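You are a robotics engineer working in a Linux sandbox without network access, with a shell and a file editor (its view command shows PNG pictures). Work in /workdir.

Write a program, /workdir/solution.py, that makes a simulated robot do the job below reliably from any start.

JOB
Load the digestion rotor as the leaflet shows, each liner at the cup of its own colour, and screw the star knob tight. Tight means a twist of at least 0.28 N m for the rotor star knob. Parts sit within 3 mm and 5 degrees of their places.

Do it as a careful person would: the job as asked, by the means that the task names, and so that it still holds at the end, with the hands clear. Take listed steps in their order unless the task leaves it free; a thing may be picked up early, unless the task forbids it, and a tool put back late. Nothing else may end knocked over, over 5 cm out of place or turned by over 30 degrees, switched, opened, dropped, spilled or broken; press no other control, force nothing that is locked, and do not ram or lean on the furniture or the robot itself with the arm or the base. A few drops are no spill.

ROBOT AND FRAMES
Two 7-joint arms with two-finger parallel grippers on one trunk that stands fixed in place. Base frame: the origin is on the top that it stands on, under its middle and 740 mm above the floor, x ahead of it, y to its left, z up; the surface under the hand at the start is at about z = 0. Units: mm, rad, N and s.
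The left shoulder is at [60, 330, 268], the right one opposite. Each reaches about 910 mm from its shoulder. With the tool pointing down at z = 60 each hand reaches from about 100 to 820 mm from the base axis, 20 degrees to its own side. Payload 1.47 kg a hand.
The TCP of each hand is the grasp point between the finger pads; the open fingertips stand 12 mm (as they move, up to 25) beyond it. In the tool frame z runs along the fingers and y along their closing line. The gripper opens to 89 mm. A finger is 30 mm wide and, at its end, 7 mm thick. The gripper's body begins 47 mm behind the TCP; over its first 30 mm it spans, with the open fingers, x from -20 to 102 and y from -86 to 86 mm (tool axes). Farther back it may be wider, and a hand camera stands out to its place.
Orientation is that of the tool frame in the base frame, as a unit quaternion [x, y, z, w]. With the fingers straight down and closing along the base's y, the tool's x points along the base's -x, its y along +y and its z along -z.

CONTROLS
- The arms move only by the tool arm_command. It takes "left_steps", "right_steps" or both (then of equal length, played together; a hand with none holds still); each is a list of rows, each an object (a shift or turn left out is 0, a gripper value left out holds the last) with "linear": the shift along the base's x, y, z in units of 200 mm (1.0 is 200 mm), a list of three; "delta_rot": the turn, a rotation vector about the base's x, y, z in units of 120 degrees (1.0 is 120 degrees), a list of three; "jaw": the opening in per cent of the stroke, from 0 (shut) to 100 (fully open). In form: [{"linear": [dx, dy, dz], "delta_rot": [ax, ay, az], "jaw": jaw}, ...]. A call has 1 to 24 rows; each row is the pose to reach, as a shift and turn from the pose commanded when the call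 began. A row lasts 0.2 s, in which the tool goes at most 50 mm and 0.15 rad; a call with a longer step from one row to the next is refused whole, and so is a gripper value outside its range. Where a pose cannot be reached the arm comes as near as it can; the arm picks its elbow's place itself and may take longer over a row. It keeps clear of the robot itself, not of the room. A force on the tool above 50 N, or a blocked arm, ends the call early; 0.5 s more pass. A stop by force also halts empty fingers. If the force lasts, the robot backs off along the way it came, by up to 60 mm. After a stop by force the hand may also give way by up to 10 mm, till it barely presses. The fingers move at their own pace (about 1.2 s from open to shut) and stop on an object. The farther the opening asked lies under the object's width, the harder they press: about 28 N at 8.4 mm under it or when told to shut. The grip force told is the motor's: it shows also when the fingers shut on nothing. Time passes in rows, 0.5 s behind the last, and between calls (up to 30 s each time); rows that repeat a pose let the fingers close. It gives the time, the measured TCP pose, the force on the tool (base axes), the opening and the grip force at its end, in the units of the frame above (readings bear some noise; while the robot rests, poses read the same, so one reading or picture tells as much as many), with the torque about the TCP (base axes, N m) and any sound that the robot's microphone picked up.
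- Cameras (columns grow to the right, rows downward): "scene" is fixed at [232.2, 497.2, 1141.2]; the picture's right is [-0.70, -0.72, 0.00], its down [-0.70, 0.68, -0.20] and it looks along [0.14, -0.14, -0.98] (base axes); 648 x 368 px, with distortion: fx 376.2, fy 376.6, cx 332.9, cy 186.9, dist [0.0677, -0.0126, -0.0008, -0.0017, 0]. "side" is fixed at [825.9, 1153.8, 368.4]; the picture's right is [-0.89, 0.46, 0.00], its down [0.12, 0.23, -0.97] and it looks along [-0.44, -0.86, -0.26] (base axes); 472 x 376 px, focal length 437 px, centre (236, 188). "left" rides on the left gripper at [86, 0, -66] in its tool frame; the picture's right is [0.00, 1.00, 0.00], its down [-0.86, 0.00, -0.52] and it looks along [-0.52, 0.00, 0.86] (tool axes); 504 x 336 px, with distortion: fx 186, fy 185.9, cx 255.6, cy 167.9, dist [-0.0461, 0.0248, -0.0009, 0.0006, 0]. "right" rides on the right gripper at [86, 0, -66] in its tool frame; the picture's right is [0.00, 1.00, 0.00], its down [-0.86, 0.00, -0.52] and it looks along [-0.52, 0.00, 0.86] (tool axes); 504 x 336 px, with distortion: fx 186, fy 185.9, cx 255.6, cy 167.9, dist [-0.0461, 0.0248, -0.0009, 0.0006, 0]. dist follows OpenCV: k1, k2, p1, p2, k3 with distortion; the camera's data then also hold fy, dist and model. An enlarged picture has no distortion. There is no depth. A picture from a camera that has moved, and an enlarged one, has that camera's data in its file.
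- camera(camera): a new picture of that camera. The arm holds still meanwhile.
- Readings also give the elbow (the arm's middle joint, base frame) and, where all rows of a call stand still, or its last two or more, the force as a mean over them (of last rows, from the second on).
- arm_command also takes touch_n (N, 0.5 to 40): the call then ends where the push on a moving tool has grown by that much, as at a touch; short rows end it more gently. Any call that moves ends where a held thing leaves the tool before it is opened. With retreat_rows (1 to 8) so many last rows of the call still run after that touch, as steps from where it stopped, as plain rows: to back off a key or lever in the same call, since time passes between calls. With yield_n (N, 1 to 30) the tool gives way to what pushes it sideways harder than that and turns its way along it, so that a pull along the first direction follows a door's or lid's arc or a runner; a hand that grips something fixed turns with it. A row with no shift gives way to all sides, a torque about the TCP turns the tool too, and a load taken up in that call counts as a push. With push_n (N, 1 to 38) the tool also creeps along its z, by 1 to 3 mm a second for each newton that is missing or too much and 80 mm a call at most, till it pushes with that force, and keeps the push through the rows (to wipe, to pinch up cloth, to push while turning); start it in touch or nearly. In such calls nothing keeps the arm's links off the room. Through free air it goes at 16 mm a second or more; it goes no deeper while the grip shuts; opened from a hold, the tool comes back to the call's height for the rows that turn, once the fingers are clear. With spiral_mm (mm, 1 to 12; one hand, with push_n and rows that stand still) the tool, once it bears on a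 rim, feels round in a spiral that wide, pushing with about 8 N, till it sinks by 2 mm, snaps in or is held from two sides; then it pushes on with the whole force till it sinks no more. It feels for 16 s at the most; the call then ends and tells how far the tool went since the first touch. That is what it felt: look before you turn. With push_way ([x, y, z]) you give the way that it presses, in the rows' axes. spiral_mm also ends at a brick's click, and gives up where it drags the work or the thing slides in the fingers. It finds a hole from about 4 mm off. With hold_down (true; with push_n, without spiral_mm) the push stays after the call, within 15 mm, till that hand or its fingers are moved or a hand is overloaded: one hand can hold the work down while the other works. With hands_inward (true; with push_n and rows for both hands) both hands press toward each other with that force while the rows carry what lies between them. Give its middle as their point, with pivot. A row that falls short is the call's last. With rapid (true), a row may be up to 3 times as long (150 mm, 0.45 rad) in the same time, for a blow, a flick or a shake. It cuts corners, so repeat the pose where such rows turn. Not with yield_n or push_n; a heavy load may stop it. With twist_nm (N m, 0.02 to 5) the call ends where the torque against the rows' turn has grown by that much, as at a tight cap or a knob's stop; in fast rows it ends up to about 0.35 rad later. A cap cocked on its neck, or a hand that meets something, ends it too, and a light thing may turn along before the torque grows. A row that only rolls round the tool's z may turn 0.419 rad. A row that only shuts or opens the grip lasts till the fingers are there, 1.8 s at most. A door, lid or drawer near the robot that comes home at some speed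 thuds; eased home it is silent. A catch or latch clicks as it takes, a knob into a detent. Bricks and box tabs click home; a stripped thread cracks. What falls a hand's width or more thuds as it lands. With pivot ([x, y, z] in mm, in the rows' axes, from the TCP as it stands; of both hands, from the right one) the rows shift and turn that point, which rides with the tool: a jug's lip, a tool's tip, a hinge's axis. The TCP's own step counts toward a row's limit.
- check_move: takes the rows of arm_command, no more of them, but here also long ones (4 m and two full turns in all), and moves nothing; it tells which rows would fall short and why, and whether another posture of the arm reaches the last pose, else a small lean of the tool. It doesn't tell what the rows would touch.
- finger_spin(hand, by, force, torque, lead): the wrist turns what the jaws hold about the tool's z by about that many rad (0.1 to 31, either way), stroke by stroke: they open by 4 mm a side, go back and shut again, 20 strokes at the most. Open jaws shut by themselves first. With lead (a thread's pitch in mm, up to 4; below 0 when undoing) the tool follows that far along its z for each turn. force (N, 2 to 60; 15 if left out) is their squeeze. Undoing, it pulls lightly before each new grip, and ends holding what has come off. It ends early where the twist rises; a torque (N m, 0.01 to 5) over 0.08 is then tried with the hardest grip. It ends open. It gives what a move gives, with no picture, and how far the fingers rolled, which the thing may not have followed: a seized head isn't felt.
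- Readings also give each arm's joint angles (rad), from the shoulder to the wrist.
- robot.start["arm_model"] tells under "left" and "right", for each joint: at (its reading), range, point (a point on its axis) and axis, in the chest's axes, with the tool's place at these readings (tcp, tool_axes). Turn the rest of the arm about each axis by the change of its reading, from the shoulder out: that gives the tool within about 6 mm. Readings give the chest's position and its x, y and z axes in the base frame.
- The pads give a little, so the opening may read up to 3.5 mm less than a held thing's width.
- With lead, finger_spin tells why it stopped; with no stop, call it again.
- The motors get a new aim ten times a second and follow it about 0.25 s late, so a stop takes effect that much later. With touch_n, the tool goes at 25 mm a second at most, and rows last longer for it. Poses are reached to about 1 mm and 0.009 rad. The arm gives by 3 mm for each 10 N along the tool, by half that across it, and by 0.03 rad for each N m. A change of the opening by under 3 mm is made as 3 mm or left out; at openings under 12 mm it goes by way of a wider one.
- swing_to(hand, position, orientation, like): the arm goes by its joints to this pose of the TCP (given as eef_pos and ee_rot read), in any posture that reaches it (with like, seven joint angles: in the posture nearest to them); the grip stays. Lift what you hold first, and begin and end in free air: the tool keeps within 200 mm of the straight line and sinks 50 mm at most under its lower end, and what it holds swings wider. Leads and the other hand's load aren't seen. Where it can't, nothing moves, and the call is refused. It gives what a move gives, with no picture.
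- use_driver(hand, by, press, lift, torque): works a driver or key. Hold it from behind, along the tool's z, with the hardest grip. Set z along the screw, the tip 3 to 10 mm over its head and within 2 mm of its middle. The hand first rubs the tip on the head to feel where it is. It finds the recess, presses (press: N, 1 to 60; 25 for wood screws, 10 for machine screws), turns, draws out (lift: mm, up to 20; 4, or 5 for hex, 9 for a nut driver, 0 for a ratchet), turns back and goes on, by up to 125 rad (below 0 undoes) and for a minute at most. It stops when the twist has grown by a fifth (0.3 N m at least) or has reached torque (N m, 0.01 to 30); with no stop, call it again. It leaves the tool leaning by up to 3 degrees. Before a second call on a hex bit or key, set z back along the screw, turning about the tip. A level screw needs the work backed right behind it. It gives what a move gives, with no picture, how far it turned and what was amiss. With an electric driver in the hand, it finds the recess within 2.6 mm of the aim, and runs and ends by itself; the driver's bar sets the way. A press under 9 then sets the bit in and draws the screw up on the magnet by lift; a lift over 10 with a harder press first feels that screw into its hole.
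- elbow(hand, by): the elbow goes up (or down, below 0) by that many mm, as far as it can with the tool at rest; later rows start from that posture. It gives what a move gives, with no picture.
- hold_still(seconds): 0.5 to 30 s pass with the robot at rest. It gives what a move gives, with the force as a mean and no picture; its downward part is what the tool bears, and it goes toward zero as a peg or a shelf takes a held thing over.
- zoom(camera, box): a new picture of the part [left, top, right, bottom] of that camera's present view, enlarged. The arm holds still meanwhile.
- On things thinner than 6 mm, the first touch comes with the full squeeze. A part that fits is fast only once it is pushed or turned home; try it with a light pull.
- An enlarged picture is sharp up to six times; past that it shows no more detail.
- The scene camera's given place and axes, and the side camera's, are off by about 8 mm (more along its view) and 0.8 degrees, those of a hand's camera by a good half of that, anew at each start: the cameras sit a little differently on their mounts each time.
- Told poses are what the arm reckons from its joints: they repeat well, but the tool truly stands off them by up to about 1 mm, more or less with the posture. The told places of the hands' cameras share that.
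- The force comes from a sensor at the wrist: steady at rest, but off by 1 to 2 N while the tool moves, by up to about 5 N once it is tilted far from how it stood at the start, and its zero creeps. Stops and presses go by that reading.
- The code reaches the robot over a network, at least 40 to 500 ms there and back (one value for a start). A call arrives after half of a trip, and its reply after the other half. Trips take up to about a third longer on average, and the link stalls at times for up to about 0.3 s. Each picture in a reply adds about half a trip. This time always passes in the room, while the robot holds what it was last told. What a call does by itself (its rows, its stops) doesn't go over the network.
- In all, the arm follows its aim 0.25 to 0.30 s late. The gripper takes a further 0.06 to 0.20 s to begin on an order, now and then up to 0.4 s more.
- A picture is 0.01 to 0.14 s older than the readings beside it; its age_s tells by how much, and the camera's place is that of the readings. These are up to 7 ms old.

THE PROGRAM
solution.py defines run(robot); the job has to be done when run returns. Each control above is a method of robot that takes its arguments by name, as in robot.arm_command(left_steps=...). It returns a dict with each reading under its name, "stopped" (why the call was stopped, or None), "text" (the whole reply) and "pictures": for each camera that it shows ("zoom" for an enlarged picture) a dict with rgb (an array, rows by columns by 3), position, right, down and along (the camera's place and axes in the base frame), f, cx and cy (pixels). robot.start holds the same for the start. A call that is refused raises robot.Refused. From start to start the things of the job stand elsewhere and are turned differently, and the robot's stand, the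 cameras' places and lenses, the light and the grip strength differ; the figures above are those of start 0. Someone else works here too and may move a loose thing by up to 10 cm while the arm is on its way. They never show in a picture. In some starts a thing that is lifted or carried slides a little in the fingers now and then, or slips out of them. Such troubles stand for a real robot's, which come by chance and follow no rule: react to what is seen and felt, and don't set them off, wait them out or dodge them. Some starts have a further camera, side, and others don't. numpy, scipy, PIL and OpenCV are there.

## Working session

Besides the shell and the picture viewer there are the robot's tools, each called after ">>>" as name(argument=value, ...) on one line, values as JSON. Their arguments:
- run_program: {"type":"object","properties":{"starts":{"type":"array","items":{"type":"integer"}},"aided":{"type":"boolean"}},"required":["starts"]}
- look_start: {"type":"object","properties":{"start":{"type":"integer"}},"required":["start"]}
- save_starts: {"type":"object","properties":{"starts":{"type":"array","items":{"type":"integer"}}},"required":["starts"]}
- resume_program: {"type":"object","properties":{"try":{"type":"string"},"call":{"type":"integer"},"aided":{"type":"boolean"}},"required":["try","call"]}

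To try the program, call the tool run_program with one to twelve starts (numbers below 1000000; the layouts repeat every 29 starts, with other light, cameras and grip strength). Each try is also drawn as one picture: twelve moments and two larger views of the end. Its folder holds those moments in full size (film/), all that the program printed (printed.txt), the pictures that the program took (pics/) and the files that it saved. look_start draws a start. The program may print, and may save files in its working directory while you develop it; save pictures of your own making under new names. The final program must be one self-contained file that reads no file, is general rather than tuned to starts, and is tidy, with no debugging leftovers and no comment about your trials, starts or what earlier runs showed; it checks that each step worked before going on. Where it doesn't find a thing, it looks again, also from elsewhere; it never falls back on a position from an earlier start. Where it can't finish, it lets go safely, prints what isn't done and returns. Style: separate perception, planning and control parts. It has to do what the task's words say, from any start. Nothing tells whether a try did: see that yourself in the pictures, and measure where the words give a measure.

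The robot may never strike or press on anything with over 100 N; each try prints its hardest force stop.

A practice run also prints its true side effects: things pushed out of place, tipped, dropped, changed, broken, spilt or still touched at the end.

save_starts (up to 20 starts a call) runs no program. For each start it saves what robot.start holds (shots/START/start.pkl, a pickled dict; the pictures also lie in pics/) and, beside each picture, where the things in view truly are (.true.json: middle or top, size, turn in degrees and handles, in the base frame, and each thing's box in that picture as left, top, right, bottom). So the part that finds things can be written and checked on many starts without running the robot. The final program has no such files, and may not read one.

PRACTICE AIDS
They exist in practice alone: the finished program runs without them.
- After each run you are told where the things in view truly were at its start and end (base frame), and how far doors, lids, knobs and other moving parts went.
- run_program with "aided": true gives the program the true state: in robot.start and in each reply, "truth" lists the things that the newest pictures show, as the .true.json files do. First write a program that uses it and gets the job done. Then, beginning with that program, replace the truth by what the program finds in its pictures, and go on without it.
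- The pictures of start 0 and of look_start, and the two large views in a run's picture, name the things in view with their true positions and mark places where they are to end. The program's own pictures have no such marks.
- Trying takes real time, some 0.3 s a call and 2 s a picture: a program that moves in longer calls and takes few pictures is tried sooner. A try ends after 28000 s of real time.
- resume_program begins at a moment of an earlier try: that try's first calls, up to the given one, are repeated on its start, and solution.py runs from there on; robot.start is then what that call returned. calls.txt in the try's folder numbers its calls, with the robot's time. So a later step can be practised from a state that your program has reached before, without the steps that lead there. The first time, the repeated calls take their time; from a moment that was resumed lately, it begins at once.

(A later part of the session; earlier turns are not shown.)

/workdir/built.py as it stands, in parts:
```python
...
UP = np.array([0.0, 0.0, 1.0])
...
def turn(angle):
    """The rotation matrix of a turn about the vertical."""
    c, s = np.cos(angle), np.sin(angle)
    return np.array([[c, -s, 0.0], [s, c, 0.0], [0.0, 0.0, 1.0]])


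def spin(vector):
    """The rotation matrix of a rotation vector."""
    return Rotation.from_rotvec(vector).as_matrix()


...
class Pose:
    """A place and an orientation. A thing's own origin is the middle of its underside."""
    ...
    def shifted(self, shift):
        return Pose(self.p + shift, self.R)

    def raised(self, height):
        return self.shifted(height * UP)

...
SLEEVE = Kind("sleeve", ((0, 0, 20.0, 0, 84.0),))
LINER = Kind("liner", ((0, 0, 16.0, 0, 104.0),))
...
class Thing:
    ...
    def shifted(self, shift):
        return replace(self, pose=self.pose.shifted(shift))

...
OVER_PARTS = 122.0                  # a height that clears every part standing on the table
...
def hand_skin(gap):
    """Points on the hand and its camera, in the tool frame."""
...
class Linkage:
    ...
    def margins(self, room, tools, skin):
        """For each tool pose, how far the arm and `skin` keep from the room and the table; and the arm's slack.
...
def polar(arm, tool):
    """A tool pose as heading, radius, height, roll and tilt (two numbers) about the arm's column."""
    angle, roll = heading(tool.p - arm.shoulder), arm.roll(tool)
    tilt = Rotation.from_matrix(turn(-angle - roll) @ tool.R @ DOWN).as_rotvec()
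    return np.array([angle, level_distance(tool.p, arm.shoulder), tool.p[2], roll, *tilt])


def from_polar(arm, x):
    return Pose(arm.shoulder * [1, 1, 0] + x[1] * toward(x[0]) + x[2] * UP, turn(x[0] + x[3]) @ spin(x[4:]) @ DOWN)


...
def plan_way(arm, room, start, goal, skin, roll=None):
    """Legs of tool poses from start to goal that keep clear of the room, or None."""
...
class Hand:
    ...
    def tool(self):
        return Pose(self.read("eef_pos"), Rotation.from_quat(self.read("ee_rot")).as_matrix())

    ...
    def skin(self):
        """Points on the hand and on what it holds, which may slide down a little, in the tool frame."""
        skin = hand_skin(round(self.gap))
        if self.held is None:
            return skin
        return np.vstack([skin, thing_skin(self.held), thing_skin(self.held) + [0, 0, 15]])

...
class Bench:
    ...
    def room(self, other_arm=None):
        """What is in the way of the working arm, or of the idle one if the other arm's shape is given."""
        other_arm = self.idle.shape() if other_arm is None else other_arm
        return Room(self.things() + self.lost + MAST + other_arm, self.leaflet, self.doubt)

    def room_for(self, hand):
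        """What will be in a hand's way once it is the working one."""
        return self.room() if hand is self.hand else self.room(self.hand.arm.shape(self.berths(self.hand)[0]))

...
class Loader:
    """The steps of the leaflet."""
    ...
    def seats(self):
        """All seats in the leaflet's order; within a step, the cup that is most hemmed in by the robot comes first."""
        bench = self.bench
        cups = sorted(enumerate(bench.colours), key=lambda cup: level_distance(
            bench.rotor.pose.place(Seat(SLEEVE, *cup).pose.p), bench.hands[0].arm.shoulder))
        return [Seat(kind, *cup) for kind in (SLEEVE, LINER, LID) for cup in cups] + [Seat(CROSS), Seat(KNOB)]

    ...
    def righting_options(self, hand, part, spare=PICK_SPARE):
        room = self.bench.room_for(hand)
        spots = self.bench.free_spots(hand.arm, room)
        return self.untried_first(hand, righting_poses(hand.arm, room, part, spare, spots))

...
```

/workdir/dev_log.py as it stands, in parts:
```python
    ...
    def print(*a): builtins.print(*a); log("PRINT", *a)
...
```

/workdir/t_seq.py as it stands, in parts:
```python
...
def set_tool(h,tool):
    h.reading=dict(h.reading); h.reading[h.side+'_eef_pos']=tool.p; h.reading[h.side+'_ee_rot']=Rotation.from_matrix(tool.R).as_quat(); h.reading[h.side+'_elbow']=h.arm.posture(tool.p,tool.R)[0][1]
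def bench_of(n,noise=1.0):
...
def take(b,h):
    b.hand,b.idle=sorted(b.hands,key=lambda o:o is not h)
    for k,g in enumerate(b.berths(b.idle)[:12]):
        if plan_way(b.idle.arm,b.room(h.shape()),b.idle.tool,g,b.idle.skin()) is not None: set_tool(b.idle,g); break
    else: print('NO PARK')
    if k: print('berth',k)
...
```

View /workdir/runs/062_start284/film.png

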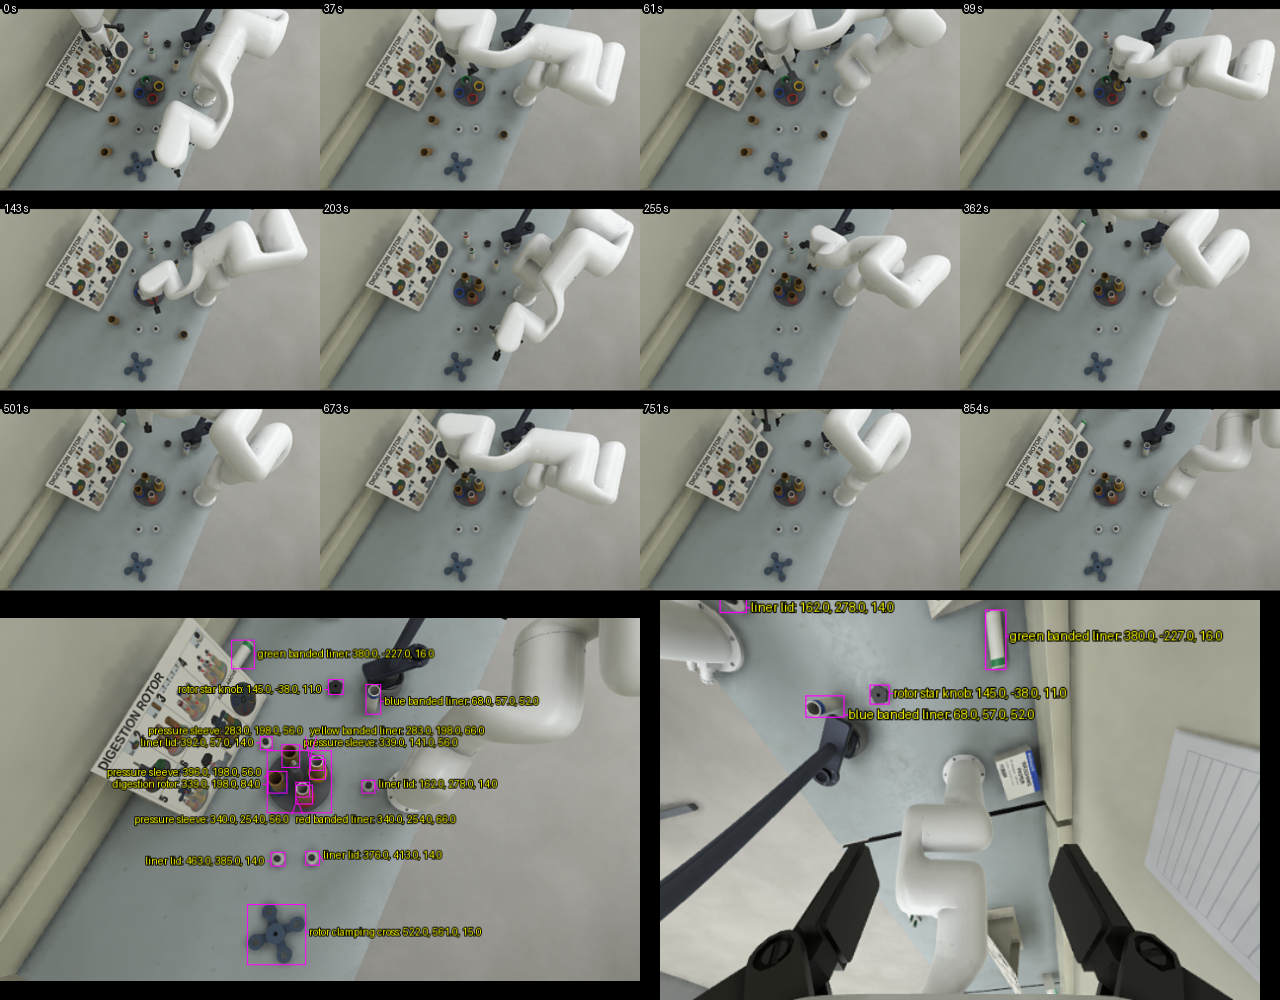

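View /workdir/runs/062_start268/film.png

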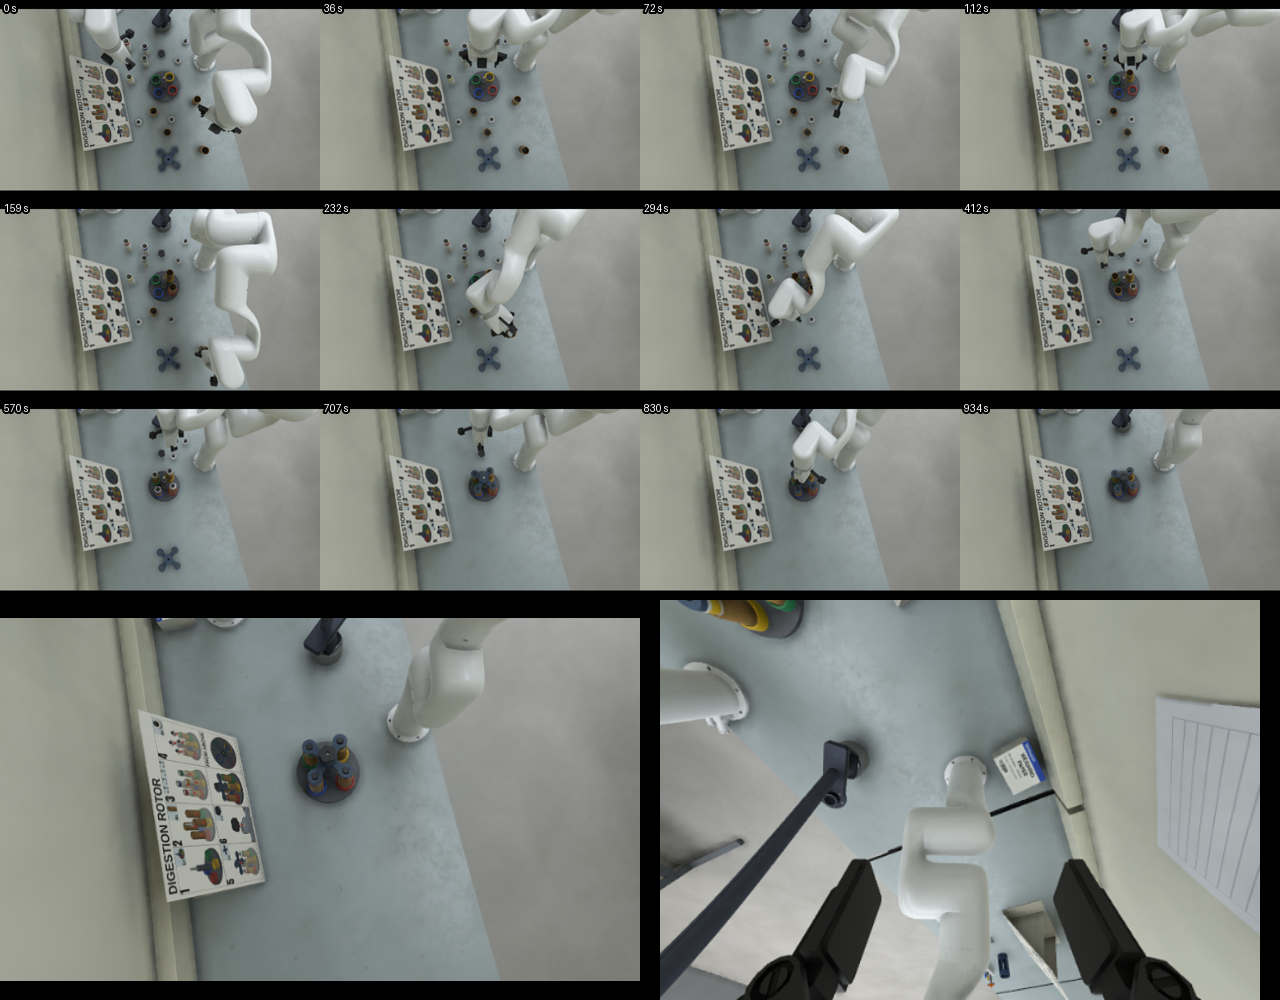

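```bash
cd /workdir; cat src/g_control.py; sed -n 1,232p src/e_planning.py | sed -n '/^def tool_turn/,$p'
```

```text
# ======================================================================================
# Control
# ======================================================================================

class Trouble(Exception):
    """A step went otherwise than planned; after a new look it may be tried again."""


def straight(start, goal, step=40.0):
    """Tool poses a row apart along a straight line."""
    shift, rotation = goal.p - start.p, Rotation.from_matrix(goal.R @ start.R.T).as_rotvec()
    count = int(np.ceil(max(np.linalg.norm(shift) / step, np.linalg.norm(rotation) / 0.12, 1)))
    return [Pose(start.p + shift * i / count, spin(rotation * i / count) @ start.R) for i in range(1, count + 1)]


def pieces(legs, most):
    """Legs of tool poses, cut into even pieces of at most so many poses."""
    return [[leg[i] for i in indices] for leg in legs
            for indices in np.array_split(np.arange(len(leg)), -(-len(leg) // most))]


class Hand:
    """One arm with its gripper and camera."""
    ROWS_IN_A_CALL = 22

    def __init__(self, robot, side):
        self.robot, self.side, self.reading = robot, side, robot.start
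        chest = Pose(np.array(self.reading["chest position"]), np.array(self.reading["chest axes"]).T)
        self.arm = Linkage(self.reading["arm_model"][side], chest)
        self.mount = np.zeros(6)
        self.lens = Picture(self.reading["pictures"][side], self.mount)
        self.camera_in_tool = self.tool.inverse() @ self.lens.told
        self.calibrated = False
        self.wary = False  # after bumping into something, it moves slowly and stops at a touch
        self.balked = []   # tool poses that the arm turned out not to reach
        self.held = None   # the part in the fingers, with its pose in the tool frame
        self.width = 0.0   # of what the fingers last closed on

    # ---- Readings

    def read(self, name):
        return np.asarray(self.reading[f"{self.side}_{name}"], float)

    @property
    def tool(self):
        return Pose(self.read("eef_pos"), Rotation.from_quat(self.read("ee_rot")).as_matrix())

    @property
    def gap(self):
        return float(self.read("finger_gap"))

    @property
    def load(self):
        """The held part, in the base frame."""
        return replace(self.held, pose=self.tool @ self.held.pose)

    def shape(self, spare=Linkage.KEEP_OUT):
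        return self.arm.shape(self.tool, self.read("elbow"), spare)

    def skin(self):
        """Points on the hand and on what it holds, which may slide down a little, in the tool frame."""
        skin = hand_skin(round(self.gap))
        if self.held is None:
            return skin
        return np.vstack([skin, thing_skin(self.held), thing_skin(self.held) + [0, 0, 15]])

    @property
    def grips(self):
        """Whether the fingers press on something as wide as what they were to close on."""
        return -5.0 < self.gap - self.width < 3.0 and self.read("finger_force") > 5

    # ---- Pictures

    def picture(self):
        return Picture(self.robot.camera(camera=self.side)["pictures"][self.side], self.mount)

    def close_up(self, points):
        """An enlarged picture that holds these points."""
        view = copy(self.lens)
        view.told = self.tool @ self.camera_in_tool
        pixels = np.clip(view.project(points), 0, view.size)
        size = view.size * np.clip(((np.ptp(pixels, axis=0) + 8) / view.size).max(), 1 / 6, 1)
        corner = np.clip((pixels.min(0) + pixels.max(0) - size) / 2, 0, view.size - size)
        box = [int(round(edge)) for edge in (*corner, *(corner + size))]
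        return Picture(self.robot.zoom(camera=self.side, box=box)["pictures"]["zoom"], self.mount)

    # ---- Moves

    def rows(self, tools):
        now = self.tool
        return [{"linear": ((tool.p - now.p) / 200).tolist(),
                 "delta_rot": (Rotation.from_matrix(tool.R @ now.R.T).as_rotvec() / np.radians(120)).tolist()}
                for tool in tools]

    def call(self, method, **arguments):
        """One order to the robot; returns why it was stopped, or None."""
        try:
            self.reading = getattr(self.robot, method)(**arguments)
        except self.robot.Refused as refusal:
            raise Trouble(f"the robot refused a move: {refusal}")
        return self.reading["stopped"]

    def command(self, rows, **options):
        return self.call("arm_command", **{f"{self.side}_steps": rows}, **options)

    def play(self, tools, **options):
        """Goes through tool poses, a row each; returns why it was stopped, or None."""
        for piece in pieces([tools], self.ROWS_IN_A_CALL):
            stopped = self.command(self.rows(piece), **options)
            if stopped:
                return stopped
            if not self.tool.is_near(piece[-1], 9.0, 0.1):
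                log("short", self.reading["text"][:400])
                raise Trouble("the hand fell short of its goal")
        return None

    def check_way(self, goal):
        """Makes sure that the arm can go straight to a pose."""
        reply = self.robot.check_move(**{f"{self.side}_steps": self.rows(straight(self.tool, goal, 25.0))})
        if "fall short" in reply["text"]:
            log("check", reply["text"][:400])
            self.balked.append(goal)
            raise Trouble("the arm can't reach the pose")

    def check_arrival(self, goal, stopped):
        if stopped:
            self.wary |= "force" in stopped or "blocked" in stopped
            raise Trouble(f"a move was stopped: {stopped}")
        if not self.tool.is_near(goal, 4.0, 0.055):
            raise Trouble("the hand fell short of its goal")

    def follow(self, legs):
        """Goes along legs of tool poses, coming to rest at each corner."""
        tools = [tool for leg in legs for tool in leg + leg[-1:]]
        if tools:
            self.check_arrival(tools[-1], self.play(tools + tools[-1:], **({"touch_n": 15.0} if self.wary else {})))

    def move(self, goal, step=40.0):
        self.follow([straight(self.tool, goal, step)])

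    def swing(self, legs):
        """Goes along legs of tool poses by the joints, a few rows at a time."""
        for *_, tool in pieces(legs, 7):
            stopped = self.call("swing_to", hand=self.side, position=tool.p.tolist(),
                                orientation=Rotation.from_matrix(tool.R).as_quat().tolist(),
                                like=self.arm.rough_joints(tool, self.read("joint angles")).tolist())
            log("swung", self.side, self.read("joint angles"), self.tool.p - tool.p)
            self.check_arrival(tool, stopped)

    def raise_elbow(self, leeway):
        """Puts the elbow back up if it has drifted by more than the leeway."""
        tool = self.tool
        if np.linalg.norm(self.arm.posture(tool.p, tool.R)[0][1] - self.read("elbow")) > leeway:
            self.call("elbow", hand=self.side, by=200)
            log("elbow raised", leeway, np.linalg.norm(self.arm.posture(tool.p, tool.R)[0][1] - self.read("elbow")), self.read("joint angles"))

    def travel(self, goal, room):
        """Goes to a pose by a way that keeps clear of the room, with the elbow up.

        Rows give half of any turn about the column to the upper arm's own joint. That lets the elbow drift aside
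        and, wound far, flips the shoulder over. So wide turns and cramped ways go by the joints.
        """
        start, joints = self.tool, self.read("joint angles")
        legs = plan_way(self.arm, room, start, goal, self.skin(), -self.arm.sense * joints[6])
        if legs is None:
            raise Trouble("there is no free way")
        turned = self.arm.sense * (polar(self.arm, goal)[0] - polar(self.arm, start)[0])
        wide, flipped = abs(joints[2] + turned / 2) > 0.95, abs(joints[2]) > 2.0
        cramped = self.arm.is_cramped(room, [start, *itertools.chain(*legs)])
        if (wide or cramped) and not flipped:
            self.raise_elbow(45.0)
            self.swing(legs)
        else:
            self.follow(legs)
            self.raise_elbow(70.0)
        log("arrived", self.side, self.read("joint angles"), "cramped" if cramped else "")

    def feel_down(self, goal, edges=(), touch=4.0):
        """Goes straight down to a pose, slowly past the given tool heights; returns whether it touched."""
        heights, z = [], self.tool.p[2]
        while z > goal.p[2]:
            room_below = min([z - edge - 3.0 for edge in edges if z > edge - 2.5], default=20.0)
            z = max(z - np.clip(room_below, 1.2, 20.0), goal.p[2])
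            heights.append(z)
        return bool(heights) and self.play([goal.raised(z - goal.p[2]) for z in heights], touch_n=touch) is not None

    def twist(self, angle, step=0.25, sink=0.0, axis=None, **options):
        """Turns the hand about an upright axis while it goes down by `sink`; returns why it was stopped, or None."""
        arm = np.zeros(3) if axis is None else self.tool.p - axis
        rows = [{"linear": ((turn(turned) @ arm - arm - sink * turned / angle * UP) / 200).tolist(),
                 "delta_rot": [0.0, 0.0, turned / np.radians(120)]}
                for turned in np.linspace(0, angle, int(np.ceil(abs(angle) / step)) + 1)[1:].tolist()]
        return self.command(rows, **options) if rows else None

    def set_gap(self, gap):
        self.command([{"jaw": float(np.clip(100 * gap / FULL_GAP, 0, 100))}])

    def close_on(self, width, least=None):
        """Closes the fingers on a thing of this width or, if it may turn between them, of at least `least`."""
        self.set_gap((least or width) - 10)
        self.width = float(np.clip(self.gap + 1.0, least or width, width))
        log("gripped", self.gap, self.read("finger_force"), self.read("contact_force"))
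        if not self.grips:
            raise Trouble("the fingers did not close on the part")

    def release(self):
        self.set_gap(self.width + RELEASE_SPARE)
        self.held = None


class Wrench:
    """A hand round the knob, which turns it clockwise in strokes between two limits (in knob steps from `tool`)."""

    def __init__(self, hand, tool, back, on):
        self.hand = hand
        self.tool = Pose(tool.p, turn(back * KNOB_STEP) @ tool.R)   # where the first stroke begins
        self.stroke = (back - on) * KNOB_STEP
        self.used = 0.0    # of the present stroke
        self.sunk = 0.0    # mm of thread since the start
        self.zero = None   # the torque and force read with open fingers

    def sense(self):
        """The twist on the knob, and the force that presses it down."""
        return np.array([self.hand.read("moment")[2], self.hand.read("contact_force")[2]]) - self.zero

    def take_hold(self, needed):
        """Grips the knob with that much of the stroke still to come, going back for it if need be."""
        hand = self.hand
        if self.zero is not None and self.stroke - self.used >= needed:
            return
        hand.set_gap(GRIPS[KNOB].width + PICK_SPARE)
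        back = KNOB_STEP * np.floor(self.used / KNOB_STEP + 0.1)
        if hand.twist(back, step=0.4):
            raise Trouble("the hand was stopped on its way back")
        self.used -= back
        hand.move(Pose(self.tool.p - self.sunk * UP, turn(hand.tool.yaw) @ DOWN))
        self.zero = hand.read("moment")[2], hand.read("contact_force")[2]
        hand.close_on(GRIPS[KNOB].width)

    def turn_on(self, angle, press=0.0, **options):
        """Turns the knob on, following its thread and going `press` deeper; returns why it was stopped, or None."""
        start = self.hand.tool.yaw
        stopped = self.hand.twist(-angle, sink=angle * THREAD_PITCH / (2 * np.pi) + press, **options)
        turned = (start - self.hand.tool.yaw + 0.3) % (2 * np.pi) - 0.3
        self.used += turned
        self.sunk += turned * THREAD_PITCH / (2 * np.pi)
        if angle > 0.02: log("  turned", angle, turned, self.sunk, self.hand.tool.p - self.tool.p + self.sunk * UP, self.hand.gap, self.hand.read("contact_force"), self.hand.read("moment"), self.sense())
        return stopped

    def run(self, slowly):
        """Turns the knob on while it goes lightly; returns whether it met resistance."""
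        self.take_hold(0.3)
        step = 0.11 if slowly else 0.25
        return self.turn_on(min(self.stroke - self.used, 22 * step), step=step, twist_nm=0.1) is not None

    def tighten(self, wanted):
        """Turns on in small steps until the twist is what is wanted; returns the greatest twist.

        A single reading chatters while the pads are loaded, so the twist is the mean of the last few.
        The hand bears down a little, since only the rotor's grip on the table holds against the twist.
        """
        self.take_hold(0.9)
        readings, best, pressed = [], 0.0, 0.0
        while best < wanted and len(readings) < (45 if best > 0.15 else 30):
            press = np.clip(0.1 * (2.0 - self.sense()[1]), 0.0, min(0.5, 4.0 - pressed))
            self.turn_on(0.016, press)
            pressed += press
            readings.append(self.sense()[0])
            best = max(best, sum(readings[-7:]) / 7)
        log("  tight", best, len(readings), pressed, self.sense(), np.array(readings[-14:]))
        return best
def tool_turn(yaw, lean=0.0):
    """The tool with its camera toward `yaw` and its fingertips leaning away from the camera."""
    return turn(yaw) @ DOWN @ spin([0.0, -lean, 0.0])


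def fingertip(gap):
    """How far the fingertips stand beyond the TCP."""
    return np.sqrt(59 ** 2 - (gap / 2 - 7.5) ** 2) - 34


def box_skin(step, *ranges):
    """Points on the faces of a box."""
    axes = [np.linspace(low, high, max(int(np.ceil((high - low) / step)), 1) + 1) for low, high in ranges]
    points = np.array(list(itertools.product(*axes)))
    return points[np.any(np.isclose(points[..., None], np.array(ranges)), axis=(1, 2))]


@lru_cache
def hand_skin(gap):
    """Points on the hand and its camera, in the tool frame."""
    tip, inner = fingertip(gap), gap / 2
    link_y, link_z = 52 + 0.39 * gap, -39 - 0.31 * gap
    finger = np.vstack([box_skin(11, (-16, 16), (inner, inner + 7), (tip - 9, tip)),
                        box_skin(11, (-16, 16), (inner, inner + 14), (tip - 40, tip - 9)),
                        *(box_skin(16, (-16, 16), (y - 8, y), (z - 20, z))
                          for y, z in np.linspace((inner + 17, tip - 42), (link_y, link_z), 4))])
    return np.vstack([finger, finger * [1, -1, 1],
                      box_skin(14, (-27, 27), (-51, 51), (-70, -47)), box_skin(19, (-37, 37), (-51, 51), (-155, -70)),
                      box_skin(12, (-55, -37), (-17, 17), (-120, -84)), box_skin(14, (75, 108), (-14, 14), (-100, -64)),
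                      box_skin(14, (50, 75), (-14, 14), (-125, -90))])


def fingers(tool, gap):
    """The fingers as a thing that hides others from the hand's camera."""
    tip = fingertip(gap)
    pads = [(x, side * (gap / 2 + 6), 7.0, tip - 40, tip + 1) for x in (-11, 0, 11) for side in (-1, 1)]
    links = [(x, side * (gap / 2 + y), 14.0, -70, tip - z)
             for x in (-6, 6) for side in (-1, 1) for y, z in ((13, 30), (30, 50))]
    return Thing(Kind("fingers", tuple(pads + links)), tool)


def rod(start, end, radius):
    axis = np.asarray(end, float) - start
    length = np.linalg.norm(axis)
    return Thing(Kind("rod", ((0, 0, radius, -0.6 * radius, length + 0.6 * radius),)),
                 Pose(np.asarray(start, float), turn_between(UP, axis / length)))


MAST = [Thing(Kind("mast", ((0, 0, 47.0, 0, 87.0),) + tuple((x, y, 18.0, 85.0, 106.0) for x in range(-105, 57, 20)
                                                            for y in (-12, 12))), Pose.standing(0, 0)),
        rod((-5, 0, 105), (-190, 0, 815), 19.0)]


@dataclass
class Room:
    """What is in an arm's way: things, the leaflet (known to within `doubt`) and the walls behind and beside it."""
    things: list
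    leaflet: Pose
    doubt: float = 0.0

    def without(self, *things):
        return replace(self, things=[thing for thing in self.things if thing not in things])

    def cleared(self, spot, *kinds):
        """The room without the things of these kinds that stand at a spot."""
        return self.without(*(thing for thing in self.things
                              if thing.kind in kinds and level_distance(thing.pose.p, spot) < 10))

    def behind_leaflet(self, points):
        """The distance of points from the leaflet and the walls."""
        across, back, up = np.moveaxis((points - self.leaflet.p) @ self.leaflet.R, -1, 0)
        stand = np.maximum(np.maximum(np.abs(across) - LEAFLET_WIDTH / 2, up - LEAFLET_LENGTH * np.cos(LEAFLET_LEAN)),
                           up * np.sin(LEAFLET_LEAN) - back * np.cos(LEAFLET_LEAN))
        return np.min([stand, WALL_BEHIND_LEAFLET - back, WALL_LEFT_OF_LEAFLET + across], axis=0) - self.doubt

    def distance(self, points, horizon=120.0):
        """The distance of points from the nearest obstacle, exact up to `horizon`."""
        distance = self.behind_leaflet(points)
        for thing in self.things:
            centre, radius = thing.ball
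            near = ((points - centre) ** 2).sum(-1) < (radius + horizon) ** 2
            distance[near] = np.minimum(distance[near], distance_to(thing, points[near]))
        return distance

    def in_front(self, points, eye):
        """Whether points can be seen from `eye` past the leaflet."""
        return self.behind_leaflet(np.linspace(points, eye, 16)).min(0) > -self.doubt

    def could_stand(self, spots):
        """Whether a part's middle could be over these spots of the table."""
        return self.distance(spots * [1, 1, 0] + 6 * UP, 30.0) > 8


class Linkage:
    """An arm in the posture that keeps its elbow up, in the upright plane through its wrist."""
    FOREARM_KINK = 0.222
    WRIST_SPAN = 144.0, 636.0   # least and greatest distance from the shoulder
    COLUMN_RADIUS = 68.0        # the robot keeps its hand out of a column this wide,
    FOOT = 11.0, 96.0           # which at the foot reaches farther ahead by this much, up to this height
    KEEP_OUT = 62.0             # and it keeps its two arms this far apart
    ELBOW_RADIUS = 105.0        # the joint's housing and the forearm's kink stand out this far
    ELBOW_STRAY = 130.0         # in rows, the elbow may drift out of its plane by this much

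    def __init__(self, model, chest):
        joints, tool = chest.place(model["point"]), chest.place(model["tcp"])
        self.shoulder = joints[1]
        self.upper, self.fore = np.linalg.norm(joints[3] - joints[1]), np.linalg.norm(joints[5] - joints[3])
        self.back = (tool - joints[5]) @ chest.R @ model["tool_axes"][2]
        self.aside = np.sqrt(np.sum((tool - joints[5]) ** 2) - self.back ** 2)
        self.sense = np.sign(model["axis"][0][2])

    def posture(self, p, R, most_roll=MOST_ROLL):
        """For tool poses: the arm's bends (shoulder, elbow, wrist, behind the tool), and its slack in mm."""
        along = R[..., 2]
        hub = p - self.back * along
        forearm = toward(heading(hub - self.shoulder))
        for _ in range(3):
            outward = unit(forearm - along * (forearm * along).sum(-1, keepdims=True))
            wrist = hub - self.aside * outward
            ray = wrist - self.shoulder
            span, radius, level = np.linalg.norm(ray, axis=-1), level_distance(ray, 0), toward(heading(ray))
            cosine = (self.upper ** 2 + span ** 2 - self.fore ** 2) / (2 * self.upper * span)
            rise = (np.arctan2(ray[..., 2], radius) + np.arccos(np.clip(cosine, -1, 1)))[..., None]
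            elbow = self.shoulder + self.upper * (level * np.cos(rise) + UP * np.sin(rise))
            drop = np.arcsin(unit(wrist - elbow)[..., 2:]) - self.FOREARM_KINK
            forearm = level * np.cos(drop) + UP * np.sin(drop)
        bend = -(along * (UP * np.cos(drop) - level * np.sin(drop))).sum(-1)
        roll = np.arccos(np.clip((R[..., 0] * outward).sum(-1), -1, 1))
        slack = np.min([span - self.WRIST_SPAN[0], self.WRIST_SPAN[1] - span,
                        level_distance(hub, self.shoulder) - self.aside - 45,
                        200 * (bend - 0.25), 200 * (most_roll - roll), 200 * (2.9 - np.abs(heading(ray)))], axis=0)
        return np.stack([np.broadcast_to(self.shoulder, p.shape), elbow, wrist, hub], axis=-2), slack

    def roll(self, tool):
        return wrap(heading(tool.R[:, 0]) - heading(tool.p - self.shoulder))

    def rough_joints(self, tool, joints):
        """Joint angles that lead to this posture, with the wrist rolled the short way from where `joints` have it."""
        roll = joints[6] + wrap(-self.sense * self.roll(tool) - joints[6])
        return np.array([self.sense * heading(tool.p - self.shoulder), 0.0, 0.0, 2.0, 0.0, 1.3, roll])

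    def shape(self, tool, elbow=None, spare=KEEP_OUT):
        """The whole arm as things, thicker by `spare`."""
        shoulder, planned, wrist, hub = self.posture(tool.p, tool.R)[0]
        elbow = planned if elbow is None else elbow
        links = [(shoulder * [1, 1, 0] + 28 * UP, shoulder, 52.0), (shoulder, elbow, 65.0), (elbow, wrist, 65.0),
                 (wrist, hub, 55.0), (hub, tool.p, 55.0), (*tool.place([[0, -60, -60], [0, 60, -60]]), 45.0),
                 (*tool.place([[0, 0, -95], [85, 0, -85]]), 38.0)]
        return [rod(start, end, radius + spare) for start, end, radius in links]

    def margins(self, room, tools, skin):
        """For each tool pose, how far the arm and `skin` keep from the room and the table; and the arm's slack.

        The fingertips may come down to the table.
        """
        p, R = stacked(tools)
        bends, slack = self.posture(p, R)
        links = np.concatenate([bends, (p - 155 * R[..., 2])[:, None]], axis=1)
        links = np.linspace(links[:, :-1], links[:, 1:], 8, axis=2)
        arm = (np.minimum(room.distance(links), links[..., 2]) - np.array([60, 58, 48, 45])[:, None]).min((1, 2))
        elbow = room.distance(bends[:, 1], 150.0) - self.ELBOW_RADIUS
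        points = skin @ R.transpose(0, 2, 1) + p[:, None]
        column = np.hypot(level_distance(points, self.shoulder), np.maximum(points[..., 2] - self.shoulder[2], 0))
        foot = np.maximum(level_distance(points, self.shoulder + [self.FOOT[0], 0, 0]) - self.COLUMN_RADIUS,
                          points[..., 2] - self.FOOT[1])
        hand = np.min([room.distance(points, 45.0), column - self.COLUMN_RADIUS, foot], axis=(0, 2))
        return np.min([arm, elbow, hand, points[:, skin[:, 2] < -25, 2].min(1)], axis=0), slack

    def is_cramped(self, room, tools):
        """Whether at one of these tool poses a drifting elbow could touch something."""
        reach = self.ELBOW_RADIUS + self.ELBOW_STRAY
        return room.distance(self.posture(*stacked(tools))[0][:, 1], reach).min() < reach


# ---- Where to grip, and where to look from --------------------------------------------

def grip_pose(kind, yaw, lean, depth, cornered=1.0):
    """The tool in a part's own frame, gripping it. A leaning pad takes the part more or less near its lower corner."""
    R, aside = tool_turn(yaw, lean), 18 * lean * cornered
    contact = np.array([aside, 0.0, fingertip(GRIPS[kind].width)])
    corner_drop = (16 - abs(aside)) * np.sin(abs(lean))
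    return Pose((kind.height - depth + corner_drop) * UP - R @ contact, R)


def best_descents(arm, room, tools, gap, rise, penalties=0.0):
    """Tool poses that the hand can come straight down to from `rise` above: (worth, pose), best first."""
    p, R = stacked(tools)
    slack = np.min([arm.posture(p + height * UP, R)[1] for height in np.linspace(0, rise, 4)], axis=0)
    ranked = []
    for tool, spare, penalty in zip(tools, slack, np.broadcast_to(penalties, len(tools))):
        if spare > 0:
            heights = np.linspace(0, rise, int(rise / 35) + 2)
            margin = arm.margins(room, [tool.raised(height) for height in heights], hand_skin(gap))[0].min()
            if margin > 1:
                worth = np.interp(margin, (1, 3.5, 5, 14), (-15, 0, 5, 14)) + np.interp(spare, (0, 6, 30), (-6, 0.6, 3))
                ranked.append((worth - 1.5 * abs(arm.roll(tool)) - penalty, tool))
```

```bash
cd /workdir; awk '$1>300' runs/062_start284/log.txt | cut -c1-190 | grep -v "measure\|pic \|coloured\|fallen?\|found liner.* 0\.[0-5]\|0\.9[0-9]$" | head -70; cat t_reach.py | head -40; cat dev_log.py
```

```text
302     [call 302 elbow] None 
302 elbow raised 70.00 58.92 [ 0.8  -0.61 -0.27  2.3  -0.15  1.44 -2.04]
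302 arrived left [ 0.8  -0.61 -0.27  2.3  -0.15  1.44 -2.04] 
313 arrived left [ 1.22 -1.24  0.06  2.58  0.06  1.8  -2.31] 
319     [call 319 elbow] None 
319 elbow raised 70.00 29.21 [ 1.26 -1.23  0.04  2.58  0.04  1.8  -0.84]
319 arrived left [ 1.26 -1.23  0.04  2.58  0.04  1.8  -0.84] 
327     [call 327 elbow] None 
327 elbow raised 70.00 113.03 [ 0.96 -1.26  0.15  2.57  0.15  1.83  0.43]
327 arrived left [ 0.96 -1.26  0.15  2.57  0.15  1.83  0.43] 
332     [call 332 elbow] None 
332 elbow raised 70.00 48.00 [ 1.2  -1.24  0.07  2.58  0.06  1.8   2.07]
332 arrived left [ 1.2  -1.24  0.07  2.58  0.06  1.8   2.07] 
338 arrived left [ 0.95 -0.15 -0.01  1.94  0.    1.35  2.2 ] 
347 arrived left [ 1.   -0.14 -0.05  1.93 -0.01  1.36  0.76] 
351 choice left -15.85 False
352 TRACE 
352 PRINT liner at the green cup: there is no free way
355 review fallen liner [ 377.84 -225.95   17.69] [0.51 1.01 1.69] 91.30 0.71
355 choice left -18.58 False
356 TRACE 
356 PRINT liner at the green cup: there is no free way
359 review fallen liner [ 377.77 -225.86   18.11] [-0.07  0.09  0.42] 92.03 0.71
359 choice left -51.18 False
360 TRACE 
360 PRINT liner at the green cup: there is no free way
363 review fallen liner [ 377.58 -226.09   17.96] [-0.19 -0.22 -0.15] 92.69 0.69
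363 choice left -55.89 False
364 TRACE 
364 PRINT liner at the green cup: there is no free way
367 review fallen liner [ 377.59 -226.     18.14] [0.   0.09 0.18] 92.85 0.70
367 choice left -55.90 False
368 TRACE 
368 PRINT liner at the green cup: there is no free way
371 review fallen liner [ 377.61 -225.94   18.26] [0.02 0.05 0.12] 92.84 0.69
371 choice left -56.63 False
372 TRACE 
372 PRINT liner at the green cup: there is no free way
375 review fallen liner [ 377.59 -225.99   18.22] [-0.01 -0.04 -0.03] 92.82 0.69
375 choice left -56.98 False
376 TRACE 
376 PRINT liner at the green cup: there is no free way
379 review fallen liner [ 377.69 -225.95   18.34] [0.09 0.04 0.12] 92.87 0.69
379 choice left -54.98 False
380 TRACE 
380 PRINT liner at the green cup: there is no free way
383 review fallen liner [ 377.6  -225.93   18.32] [-0.09  0.02 -0.02] 92.87 0.69
383 choice left -59.92 False
384 TRACE 
384 PRINT liner at the green cup: there is no free way
384 PRINT Stopped because 10 tries at one step failed. Not done: liner at the green cup, liner at the blue cup, lid at the yellow cup, lid at the red cup, lid at the green cup, lid at the bl
387 swung left [ 0.31 -0.13  0.02  1.83  0.    1.44  0.61] [0.14 0.44 0.13]
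388 swung left [-0.25 -0.11 -0.02  1.72 -0.    1.53  0.49] [ 0.11 -0.35  0.17]
389 swung left [-0.8  -0.08 -0.08  1.6  -0.    1.62  0.37] [-0.81 -0.31  0.2 ]
390 swung left [-1.06 -0.04 -0.41  1.46 -0.02  1.72  0.25] [-0.27 -0.46  0.34]
391 swung left [-2.01  0.02 -0.09  1.29  0.    1.83  0.11] [ 0.39 -0.47  0.07]
392 swung left [-2.26  0.1  -0.41  1.12  0.04  1.93 -0.03] [ 0.11 -1.1   0.1 ]
392 arrived left [-2.26  0.1  -0.41  1.12  0.04  1.93 -0.03] 
from t_seq import *
n=int(sys.argv[1]); kind={'lid':LID,'sleeve':SLEEVE,'liner':LINER,'knob':KNOB}[sys.argv[2]]; tilt=np.radians(float(sys.argv[3]))
b=bench_of(n,0); take(b,b.hands[0]); L=Loader(b); b.loose=[]
for s in L.seats():
    if s.kind is kind: break
    b.loaded[s]=Thing(s.kind,s.pose)
set_tool(b.hand,viewing_pose(b.hand.arm,b.room(),b.rotor.pose.p,350,0,b.hand.skin()))
print(b.rotor.pose.p, b.hand.arm.shoulder)
for ang in map(float,sys.argv[4:]):
  for r in (100,120,145,170,200):
    out=[]
    for az in range(0,360 if kind is not SLEEVE else 180,30):
        R=turn(np.radians(az+ang))@spin([0,tilt,0]); mid=b.hand.arm.shoulder*[1,1,0]+r*toward(np.radians(ang))
        p=Thing(kind,Pose(mid-R@(kind.height/2*UP),R),'red' if kind is LINER else None); p=p.shifted(-p.lowest*UP)
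        if level_distance(thing_skin(p),b.hand.arm.shoulder).min()<58 or distance_to(b.rotor,thing_skin(p)).min()<0: out.append('   x '); continue
        b.loose=[p]; plan=L.righting_plan()
        out.append(' NONE' if plan is None else '%4.0f%s'%(plan.worth,plan.hand.side[0]))
    print(ang,r,' '.join(out),flush=True)
np.set_printoptions(precision=2, suppress=True, linewidth=200)
_N = [0]; _T = [None]
_LOG = []
def _fmt(a):
    if isinstance(a, (float, np.floating)): return "%.2f" % a
    if isinstance(a, (list, tuple)): return "[" + " ".join(map(_fmt, a)) + "]"
    return str(a)
def log(*args):
    with open("log.txt", "a") as f: f.write(" ".join(map(_fmt, args)) + "\n")
def debug_picture(pic, ts, others, name):
    im = cv2.resize(np.ascontiguousarray(pic.rgb[..., ::-1]), None, fx=1.5, fy=1.5)
    for t in ts:
        P, _ = outline(pic, t, others)
        for u in (pic.project(t.pose.place(P)) + .5) * 1.5 - .5:
            cv2.circle(im, (int(u[0] * 8), int(u[1] * 8)), 5, (255, 0, 255), -1, cv2.LINE_AA, 3)
    _N[0] += 1
    cv2.imwrite("d%03d_%s.jpg" % (_N[0], name), im)
    log("   pic", _N[0])
_run = run
def run(robot):
    import pickle, time, builtins
    count = [0]; told = set()
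    class Spy:
        Refused = robot.Refused
        start = robot.start
        def __getattr__(self, name):
            def call(**k):
                count[0] += 1
                r = getattr(robot, name)(**k); _T[0] = r.get("truth")
                if r.get("stopped") or name in ("finger_spin", "elbow"): log("    [call %d %s] %s" % (count[0], name, r.get("stopped")), r["text"][:300].replace("\n", " | ") if name == "finger_spin" else "")
                for line in (r.get("text") or "").split("\n"):
                    key = line.split(":")[0]
                    if "leant" in line or "hardest" in line and line not in told:
                        told.add(line); print("ARM", line)
                    elif not any(w in line for w in ("left_", "right_", "chest", "time", "joints allow")) and __import__("re").sub(r"[-0-9.]+", "#", line) not in told:
                        told.add(__import__("re").sub(r"[-0-9.]+", "#", line)); log("TEXT", line[:200])
                if "left_elbow" in r:
                    with open("joints.txt", "a") as f: f.write("%d %s %s\n" % (count[0], " ".join(map(str, r["left_joint angles"])), " ".join(map(str, r["right_joint angles"]))))
                return r
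            return call
    global log, print
    _log = log
    def log(*a): _log("%3d" % count[0], *a)
    def print(*a): builtins.print(*a); log("PRINT", *a)
    t0 = time.time(); c0 = time.process_time()
    try: _run(Spy())
    finally: builtins.print("real %.0f s, cpu %.0f s, calls %d" % (time.time() - t0, time.process_time() - c0, count[0]))
_find_held = find_held
def find_held(picture, part, tool, others):
    import pickle
    seen = _find_held(picture, part, tool, others)
    P = lambda pose: (pose.p, pose.R)
    pickle.dump(dict(pic={k: v for k, v in picture.__dict__.items() if k not in ("_maps", "told")}, told=P(picture.told), kind=part.kind.name, guess=P(part.pose), seen=P(seen.pose),
                     tool=P(tool), gap=2 * (others[0].kind.solids[1][1] - 6) + 4, truth=_T[0]), open("h%03d.pkl" % (_N[0] + 1), "wb"))
    return seen
```

```bash
cd /workdir; cat t_seq.py; grep -E "^3(4[7-9]|5[01]) " runs/062_start284/log.txt | cut -c1-160; tail -n 40 runs/062_start284/joints.txt | head -3; head -20 runs/062_start284/log.txt | cut -c1-150
```

```text
from devlib import *
import built,time,sys
built.log=lambda *a:None
class Fake:
    def __init__(s,n): s.start=start(n)
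def set_tool(h,tool):
    h.reading=dict(h.reading); h.reading[h.side+'_eef_pos']=tool.p; h.reading[h.side+'_ee_rot']=Rotation.from_matrix(tool.R).as_quat(); h.reading[h.side+'_elbow']=h.arm.posture(tool.p,tool.R)[0][1]
def bench_of(n,noise=1.0):
    rng=np.random.default_rng(n)
    s=start(n)
    for k,v in s['pictures'].items(): pass
    b=Bench(Fake(n)); T=true_things(n)
    for t in T: t.pose=t.pose.shifted(np.append(rng.normal(0,noise,2),0))
    b.rotor=[t for t in T if t.kind is ROTOR][0]; b.loose=[t for t in T if t.kind is not ROTOR]; b.leaflet=true_leaflet(n); b.doubt=6; b.colours=list(HUES); b.table=[t.pose.p for t in b.loose]
    b.hands.sort(key=lambda hand: level_distance(hand.arm.shoulder, b.rotor.pose.p))
    return b
def take(b,h):
    b.hand,b.idle=sorted(b.hands,key=lambda o:o is not h)
    for k,g in enumerate(b.berths(b.idle)[:12]):
        if plan_way(b.idle.arm,b.room(h.shape()),b.idle.tool,g,b.idle.skin()) is not None: set_tool(b.idle,g); break
    else: print('NO PARK')
    if k: print('berth',k)
def way(b,goal):
    h=b.hand; w=plan_way(h.arm,b.room(),h.tool,goal,h.skin()); set_tool(h,goal); return '' if w is not None else '!NOWAY'
if __name__=='__main__':
  for n in (map(int,sys.argv[1:]) if len(sys.argv)>1 else range(29)):
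    if n==24: continue
    t0=time.time(); b=bench_of(n); take(b,b.hands[0]); L=Loader(b); out=[]
    set_tool(b.hand,viewing_pose(b.hand.arm,b.room(),b.rotor.pose.p,350,0,b.hand.skin()))
    for seat in L.seats():
        for i in range(3):
            plan=L.best_plan(seat,list(filter(seat.takes,b.loose)))
            if plan is None: out.append(f'{seat.kind.name}:NONE'); break
            if plan.hand is not b.hand: take(b,plan.hand)
            h=b.hand; h.reading[h.side+'_finger_gap']=GRIPS[seat.kind].width+14
            w=way(b,plan.tool.raised(OVER_PARTS))
            lean=round(np.degrees(np.arccos(-plan.tool.R[2,2])))
            b.loose.remove(plan.part); h.held=replace(plan.part,pose=plan.tool.inverse()@plan.part.pose); h.reading[h.side+'_finger_gap']=GRIPS[seat.kind].width
            if plan.direct:
                o=L.put_options(h,seat,h.held,plan.width)
                w+=way(b,o[0][1].raised(seat.hover-(o[0][1]@h.held.pose).p[2]))
            else:
                h.width=plan.width; tool=L.set_down_pose(); w+=way(b,tool.raised(OVER_PARTS)); b.loose.append(carried(tool,[h.held])[0])
            if h is not b.hands[0] or plan.worth<7 or w or lean>10: out.append(f'{seat.kind.name}:{"" if h is b.hands[0] else "OTHER "}{plan.worth:.0f} l{lean} z{plan.tool.p[2]:.0f}{"" if plan.direct else " relay"}{w}')
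            h.held=None
            if plan.direct: b.loaded[seat]=replace(plan.part,pose=seat.pose); break
    room=b.room(); knob=b.assembly()[Seat(KNOB)] if Seat(KNOB) in b.loaded else None
    if knob:
        room.things=[t for t in room.things if t.kind is not KNOB]; g=pick_poses(b.hand.arm,room,knob,0.,13.,70.)
        out.append(str(g and free_turns(b.hand.arm,room,g[0][1])))
    print(n,[(h.side[0],polar(h.arm,b.berths(h)[0])[:3].round(1).tolist()) for h in b.hands],out,'%.0fs'%(time.time()-t0),flush=True)
347 arrived left [ 1.   -0.14 -0.05  1.93 -0.01  1.36  0.76] 
349 found liner [88.51 51.27 51.99] 0.00 0.28 None False True 
350    pic 135
350 fallen? liner [ 375.39 -224.98   16.  ] 90.00 0.53
351    pic 136
351 found liner [ 377.33 -226.96   16.  ] 90.00 0.73 green True True 0.00
351 fallen? liner [ 379.39 -204.98   48.  ] 90.00 0.45
351 fallen? liner [467.39  63.02  16.  ] 90.00 0.20
351 fallen? liner [447.39  31.02  16.  ] 90.00 0.18
351 choice left -15.85 False
268 0.346 -0.59 0.073 2.307 0.042 1.421 2.152 0.497 -0.609 0.009 1.576 0.005 2.171 -0.014
280 0.665 -0.592 -0.166 2.3 -0.091 1.428 0.845 0.497 -0.609 0.009 1.576 0.005 2.171 -0.014
290 1.033 -0.658 -0.424 2.297 -0.253 1.463 -0.471 0.497 -0.609 0.01 1.576 0.005 2.171 -0.014
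  1 swung right [ 0.62 -0.24  0.01  1.92  0.01  1.46 -1.59] [ 0.08 -0.25  0.25]
  2 swung right [ 0.56 -0.52  0.01  1.84  0.    1.81 -0.74] [-0.27 -0.74 -0.01]
  3 swung right [ 0.5  -0.61  0.01  1.58  0.01  2.17 -0.01] [ 0.36 -0.3  -0.1 ]
  3 arrived right [ 0.5  -0.61  0.01  1.58  0.01  2.17 -0.01] cramped
  5     [call 5 elbow] None 
  5 TEXT left hand out of reach, approached as far as the arm can: row 1
  5 elbow raised 70.00 68.84 [ 0.04 -0.68  0.3   2.49  0.19  1.31  2.01]
  5 arrived left [ 0.04 -0.68  0.3   2.49  0.19  1.31  2.01] 
  6 sight rotor 0.91 [340.3  203.34   1.03] -0.00
  7 arrived left [ 0.39 -0.64  0.03  2.5   0.02  1.28  0.73] 
  8 sight rotor 0.90 [344.38 196.71   0.72] -0.00
  9 arrived left [ 0.73 -0.66 -0.25  2.49 -0.15  1.3  -0.6 ] 
 10 sight rotor 0.93 [337.75 191.45   1.  ] -0.00
 12     [call 12 elbow] None 
 12 elbow raised 70.00 68.11 [ 0.81 -0.68 -0.3   2.49 -0.19  1.3  -2.  ]
 12 arrived left [ 0.81 -0.68 -0.3   2.49 -0.19  1.3  -2.  ] 
 13 sight rotor 0.87 [331.83 197.45   0.97] -0.01
 13 calibration left [-6.71 -2.65 -0.71] [-2.03  2.04  2.92] 0.18 [0.91 0.90 0.93 0.87]
 14 arrived left [ 0.84 -0.61 -0.27  2.21 -0.16  1.51 -2.03] 
 15 TEXT taken
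```

>>> save_starts(starts=[284])

```text
shots/284: start.pkl, pics/000_scene.true.json, pics/000_right.true.json, pics/000_left.true.json, pics/000_side.true.json
```

```bash
cd /workdir; cat > t_284.py <<'E'
from t_seq import *
def state(n=284):
    b=bench_of(n,0); take(b,b.hands[0]); L=Loader(b)
    b.colours=["green","blue","red","yellow"]
    for s in L.seats():
        if s.kind is SLEEVE or s.kind is LINER and s.colour in('red','yellow'): b.loaded[s]=Thing(s.kind,s.pose,s.colour if s.kind is LINER else None)
    b.loose=[t for t in b.loose if not(t.kind is SLEEVE or t.kind is LINER and t.colour!='blue')]
    return b,L
def lying(mid,az,kind=LINER,tilt=90):
    R=turn(np.radians(az))@spin([0,np.radians(tilt),0]); p=Thing(kind,Pose(np.array([*mid,0.])-R@(kind.height/2*UP),R),'green' if kind is LINER else None); return p.shifted(-p.lowest*UP)
if __name__=='__main__':
    b,L=state(); h=b.hand
    print('idle',polar(b.idle.arm,b.idle.tool),b.idle.tool.p,'leaflet',b.leaflet.p,b.leaflet.yaw)
    set_tool(h,from_polar(h.arm,np.array([-0.97,430,320,0.75,0,0,0.]))); h.reading['left_finger_gap']=46
    p=lying((377.3,-227),48); b.loose.append(p)
    for hand in b.hands:
        o=L.righting_options(hand,p)
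        for w,t in o[:6]:
            g=t.raised(OVER_PARTS)
            way_=plan_way(h.arm,b.room(),h.tool,g,h.skin()) if hand is h else None
            print(hand.side,round(w,1),polar(hand.arm,t),'margins',*hand.arm.margins(b.room_for(hand),[g,t],hand_skin(46)),'way',way_ is not None)
E
python3 t_284.py
```

```text
idle [  0.17 190.   550.     0.     0.     0.    -0.  ] [ 247.11 -297.11  550.  ] leaflet [490.58  66.03   0.  ] -2.3387411976724017
left -47.4 [ -1.03 636.69  26.88  -1.27   0.     0.    -0.  ] margins [1.96 1.96] [61.02 75.33] way True
left -49.8 [ -1.01 632.65  30.19  -1.29   0.     0.26  -0.  ] margins [1.82 1.82] [43.69 57.65] way True
left -50.4 [ -1.03 636.69  32.88  -1.27   0.     0.    -0.  ] margins [1.96 1.96] [59.66 75.24] way True
left -52.1 [ -1.03 637.22  30.19  -1.27   0.     0.26  -0.  ] margins [1.26 1.26] [37.78 51.71] way True
left -52.3 [ -1.05 640.95  26.88  -1.25   0.     0.    -0.  ] margins [1.47 1.47] [56.86 71.07] way True
left -52.8 [ -1.01 632.68  36.19  -1.29   0.     0.26  -0.  ] margins [1.81 1.81] [42.34 57.53] way True
```

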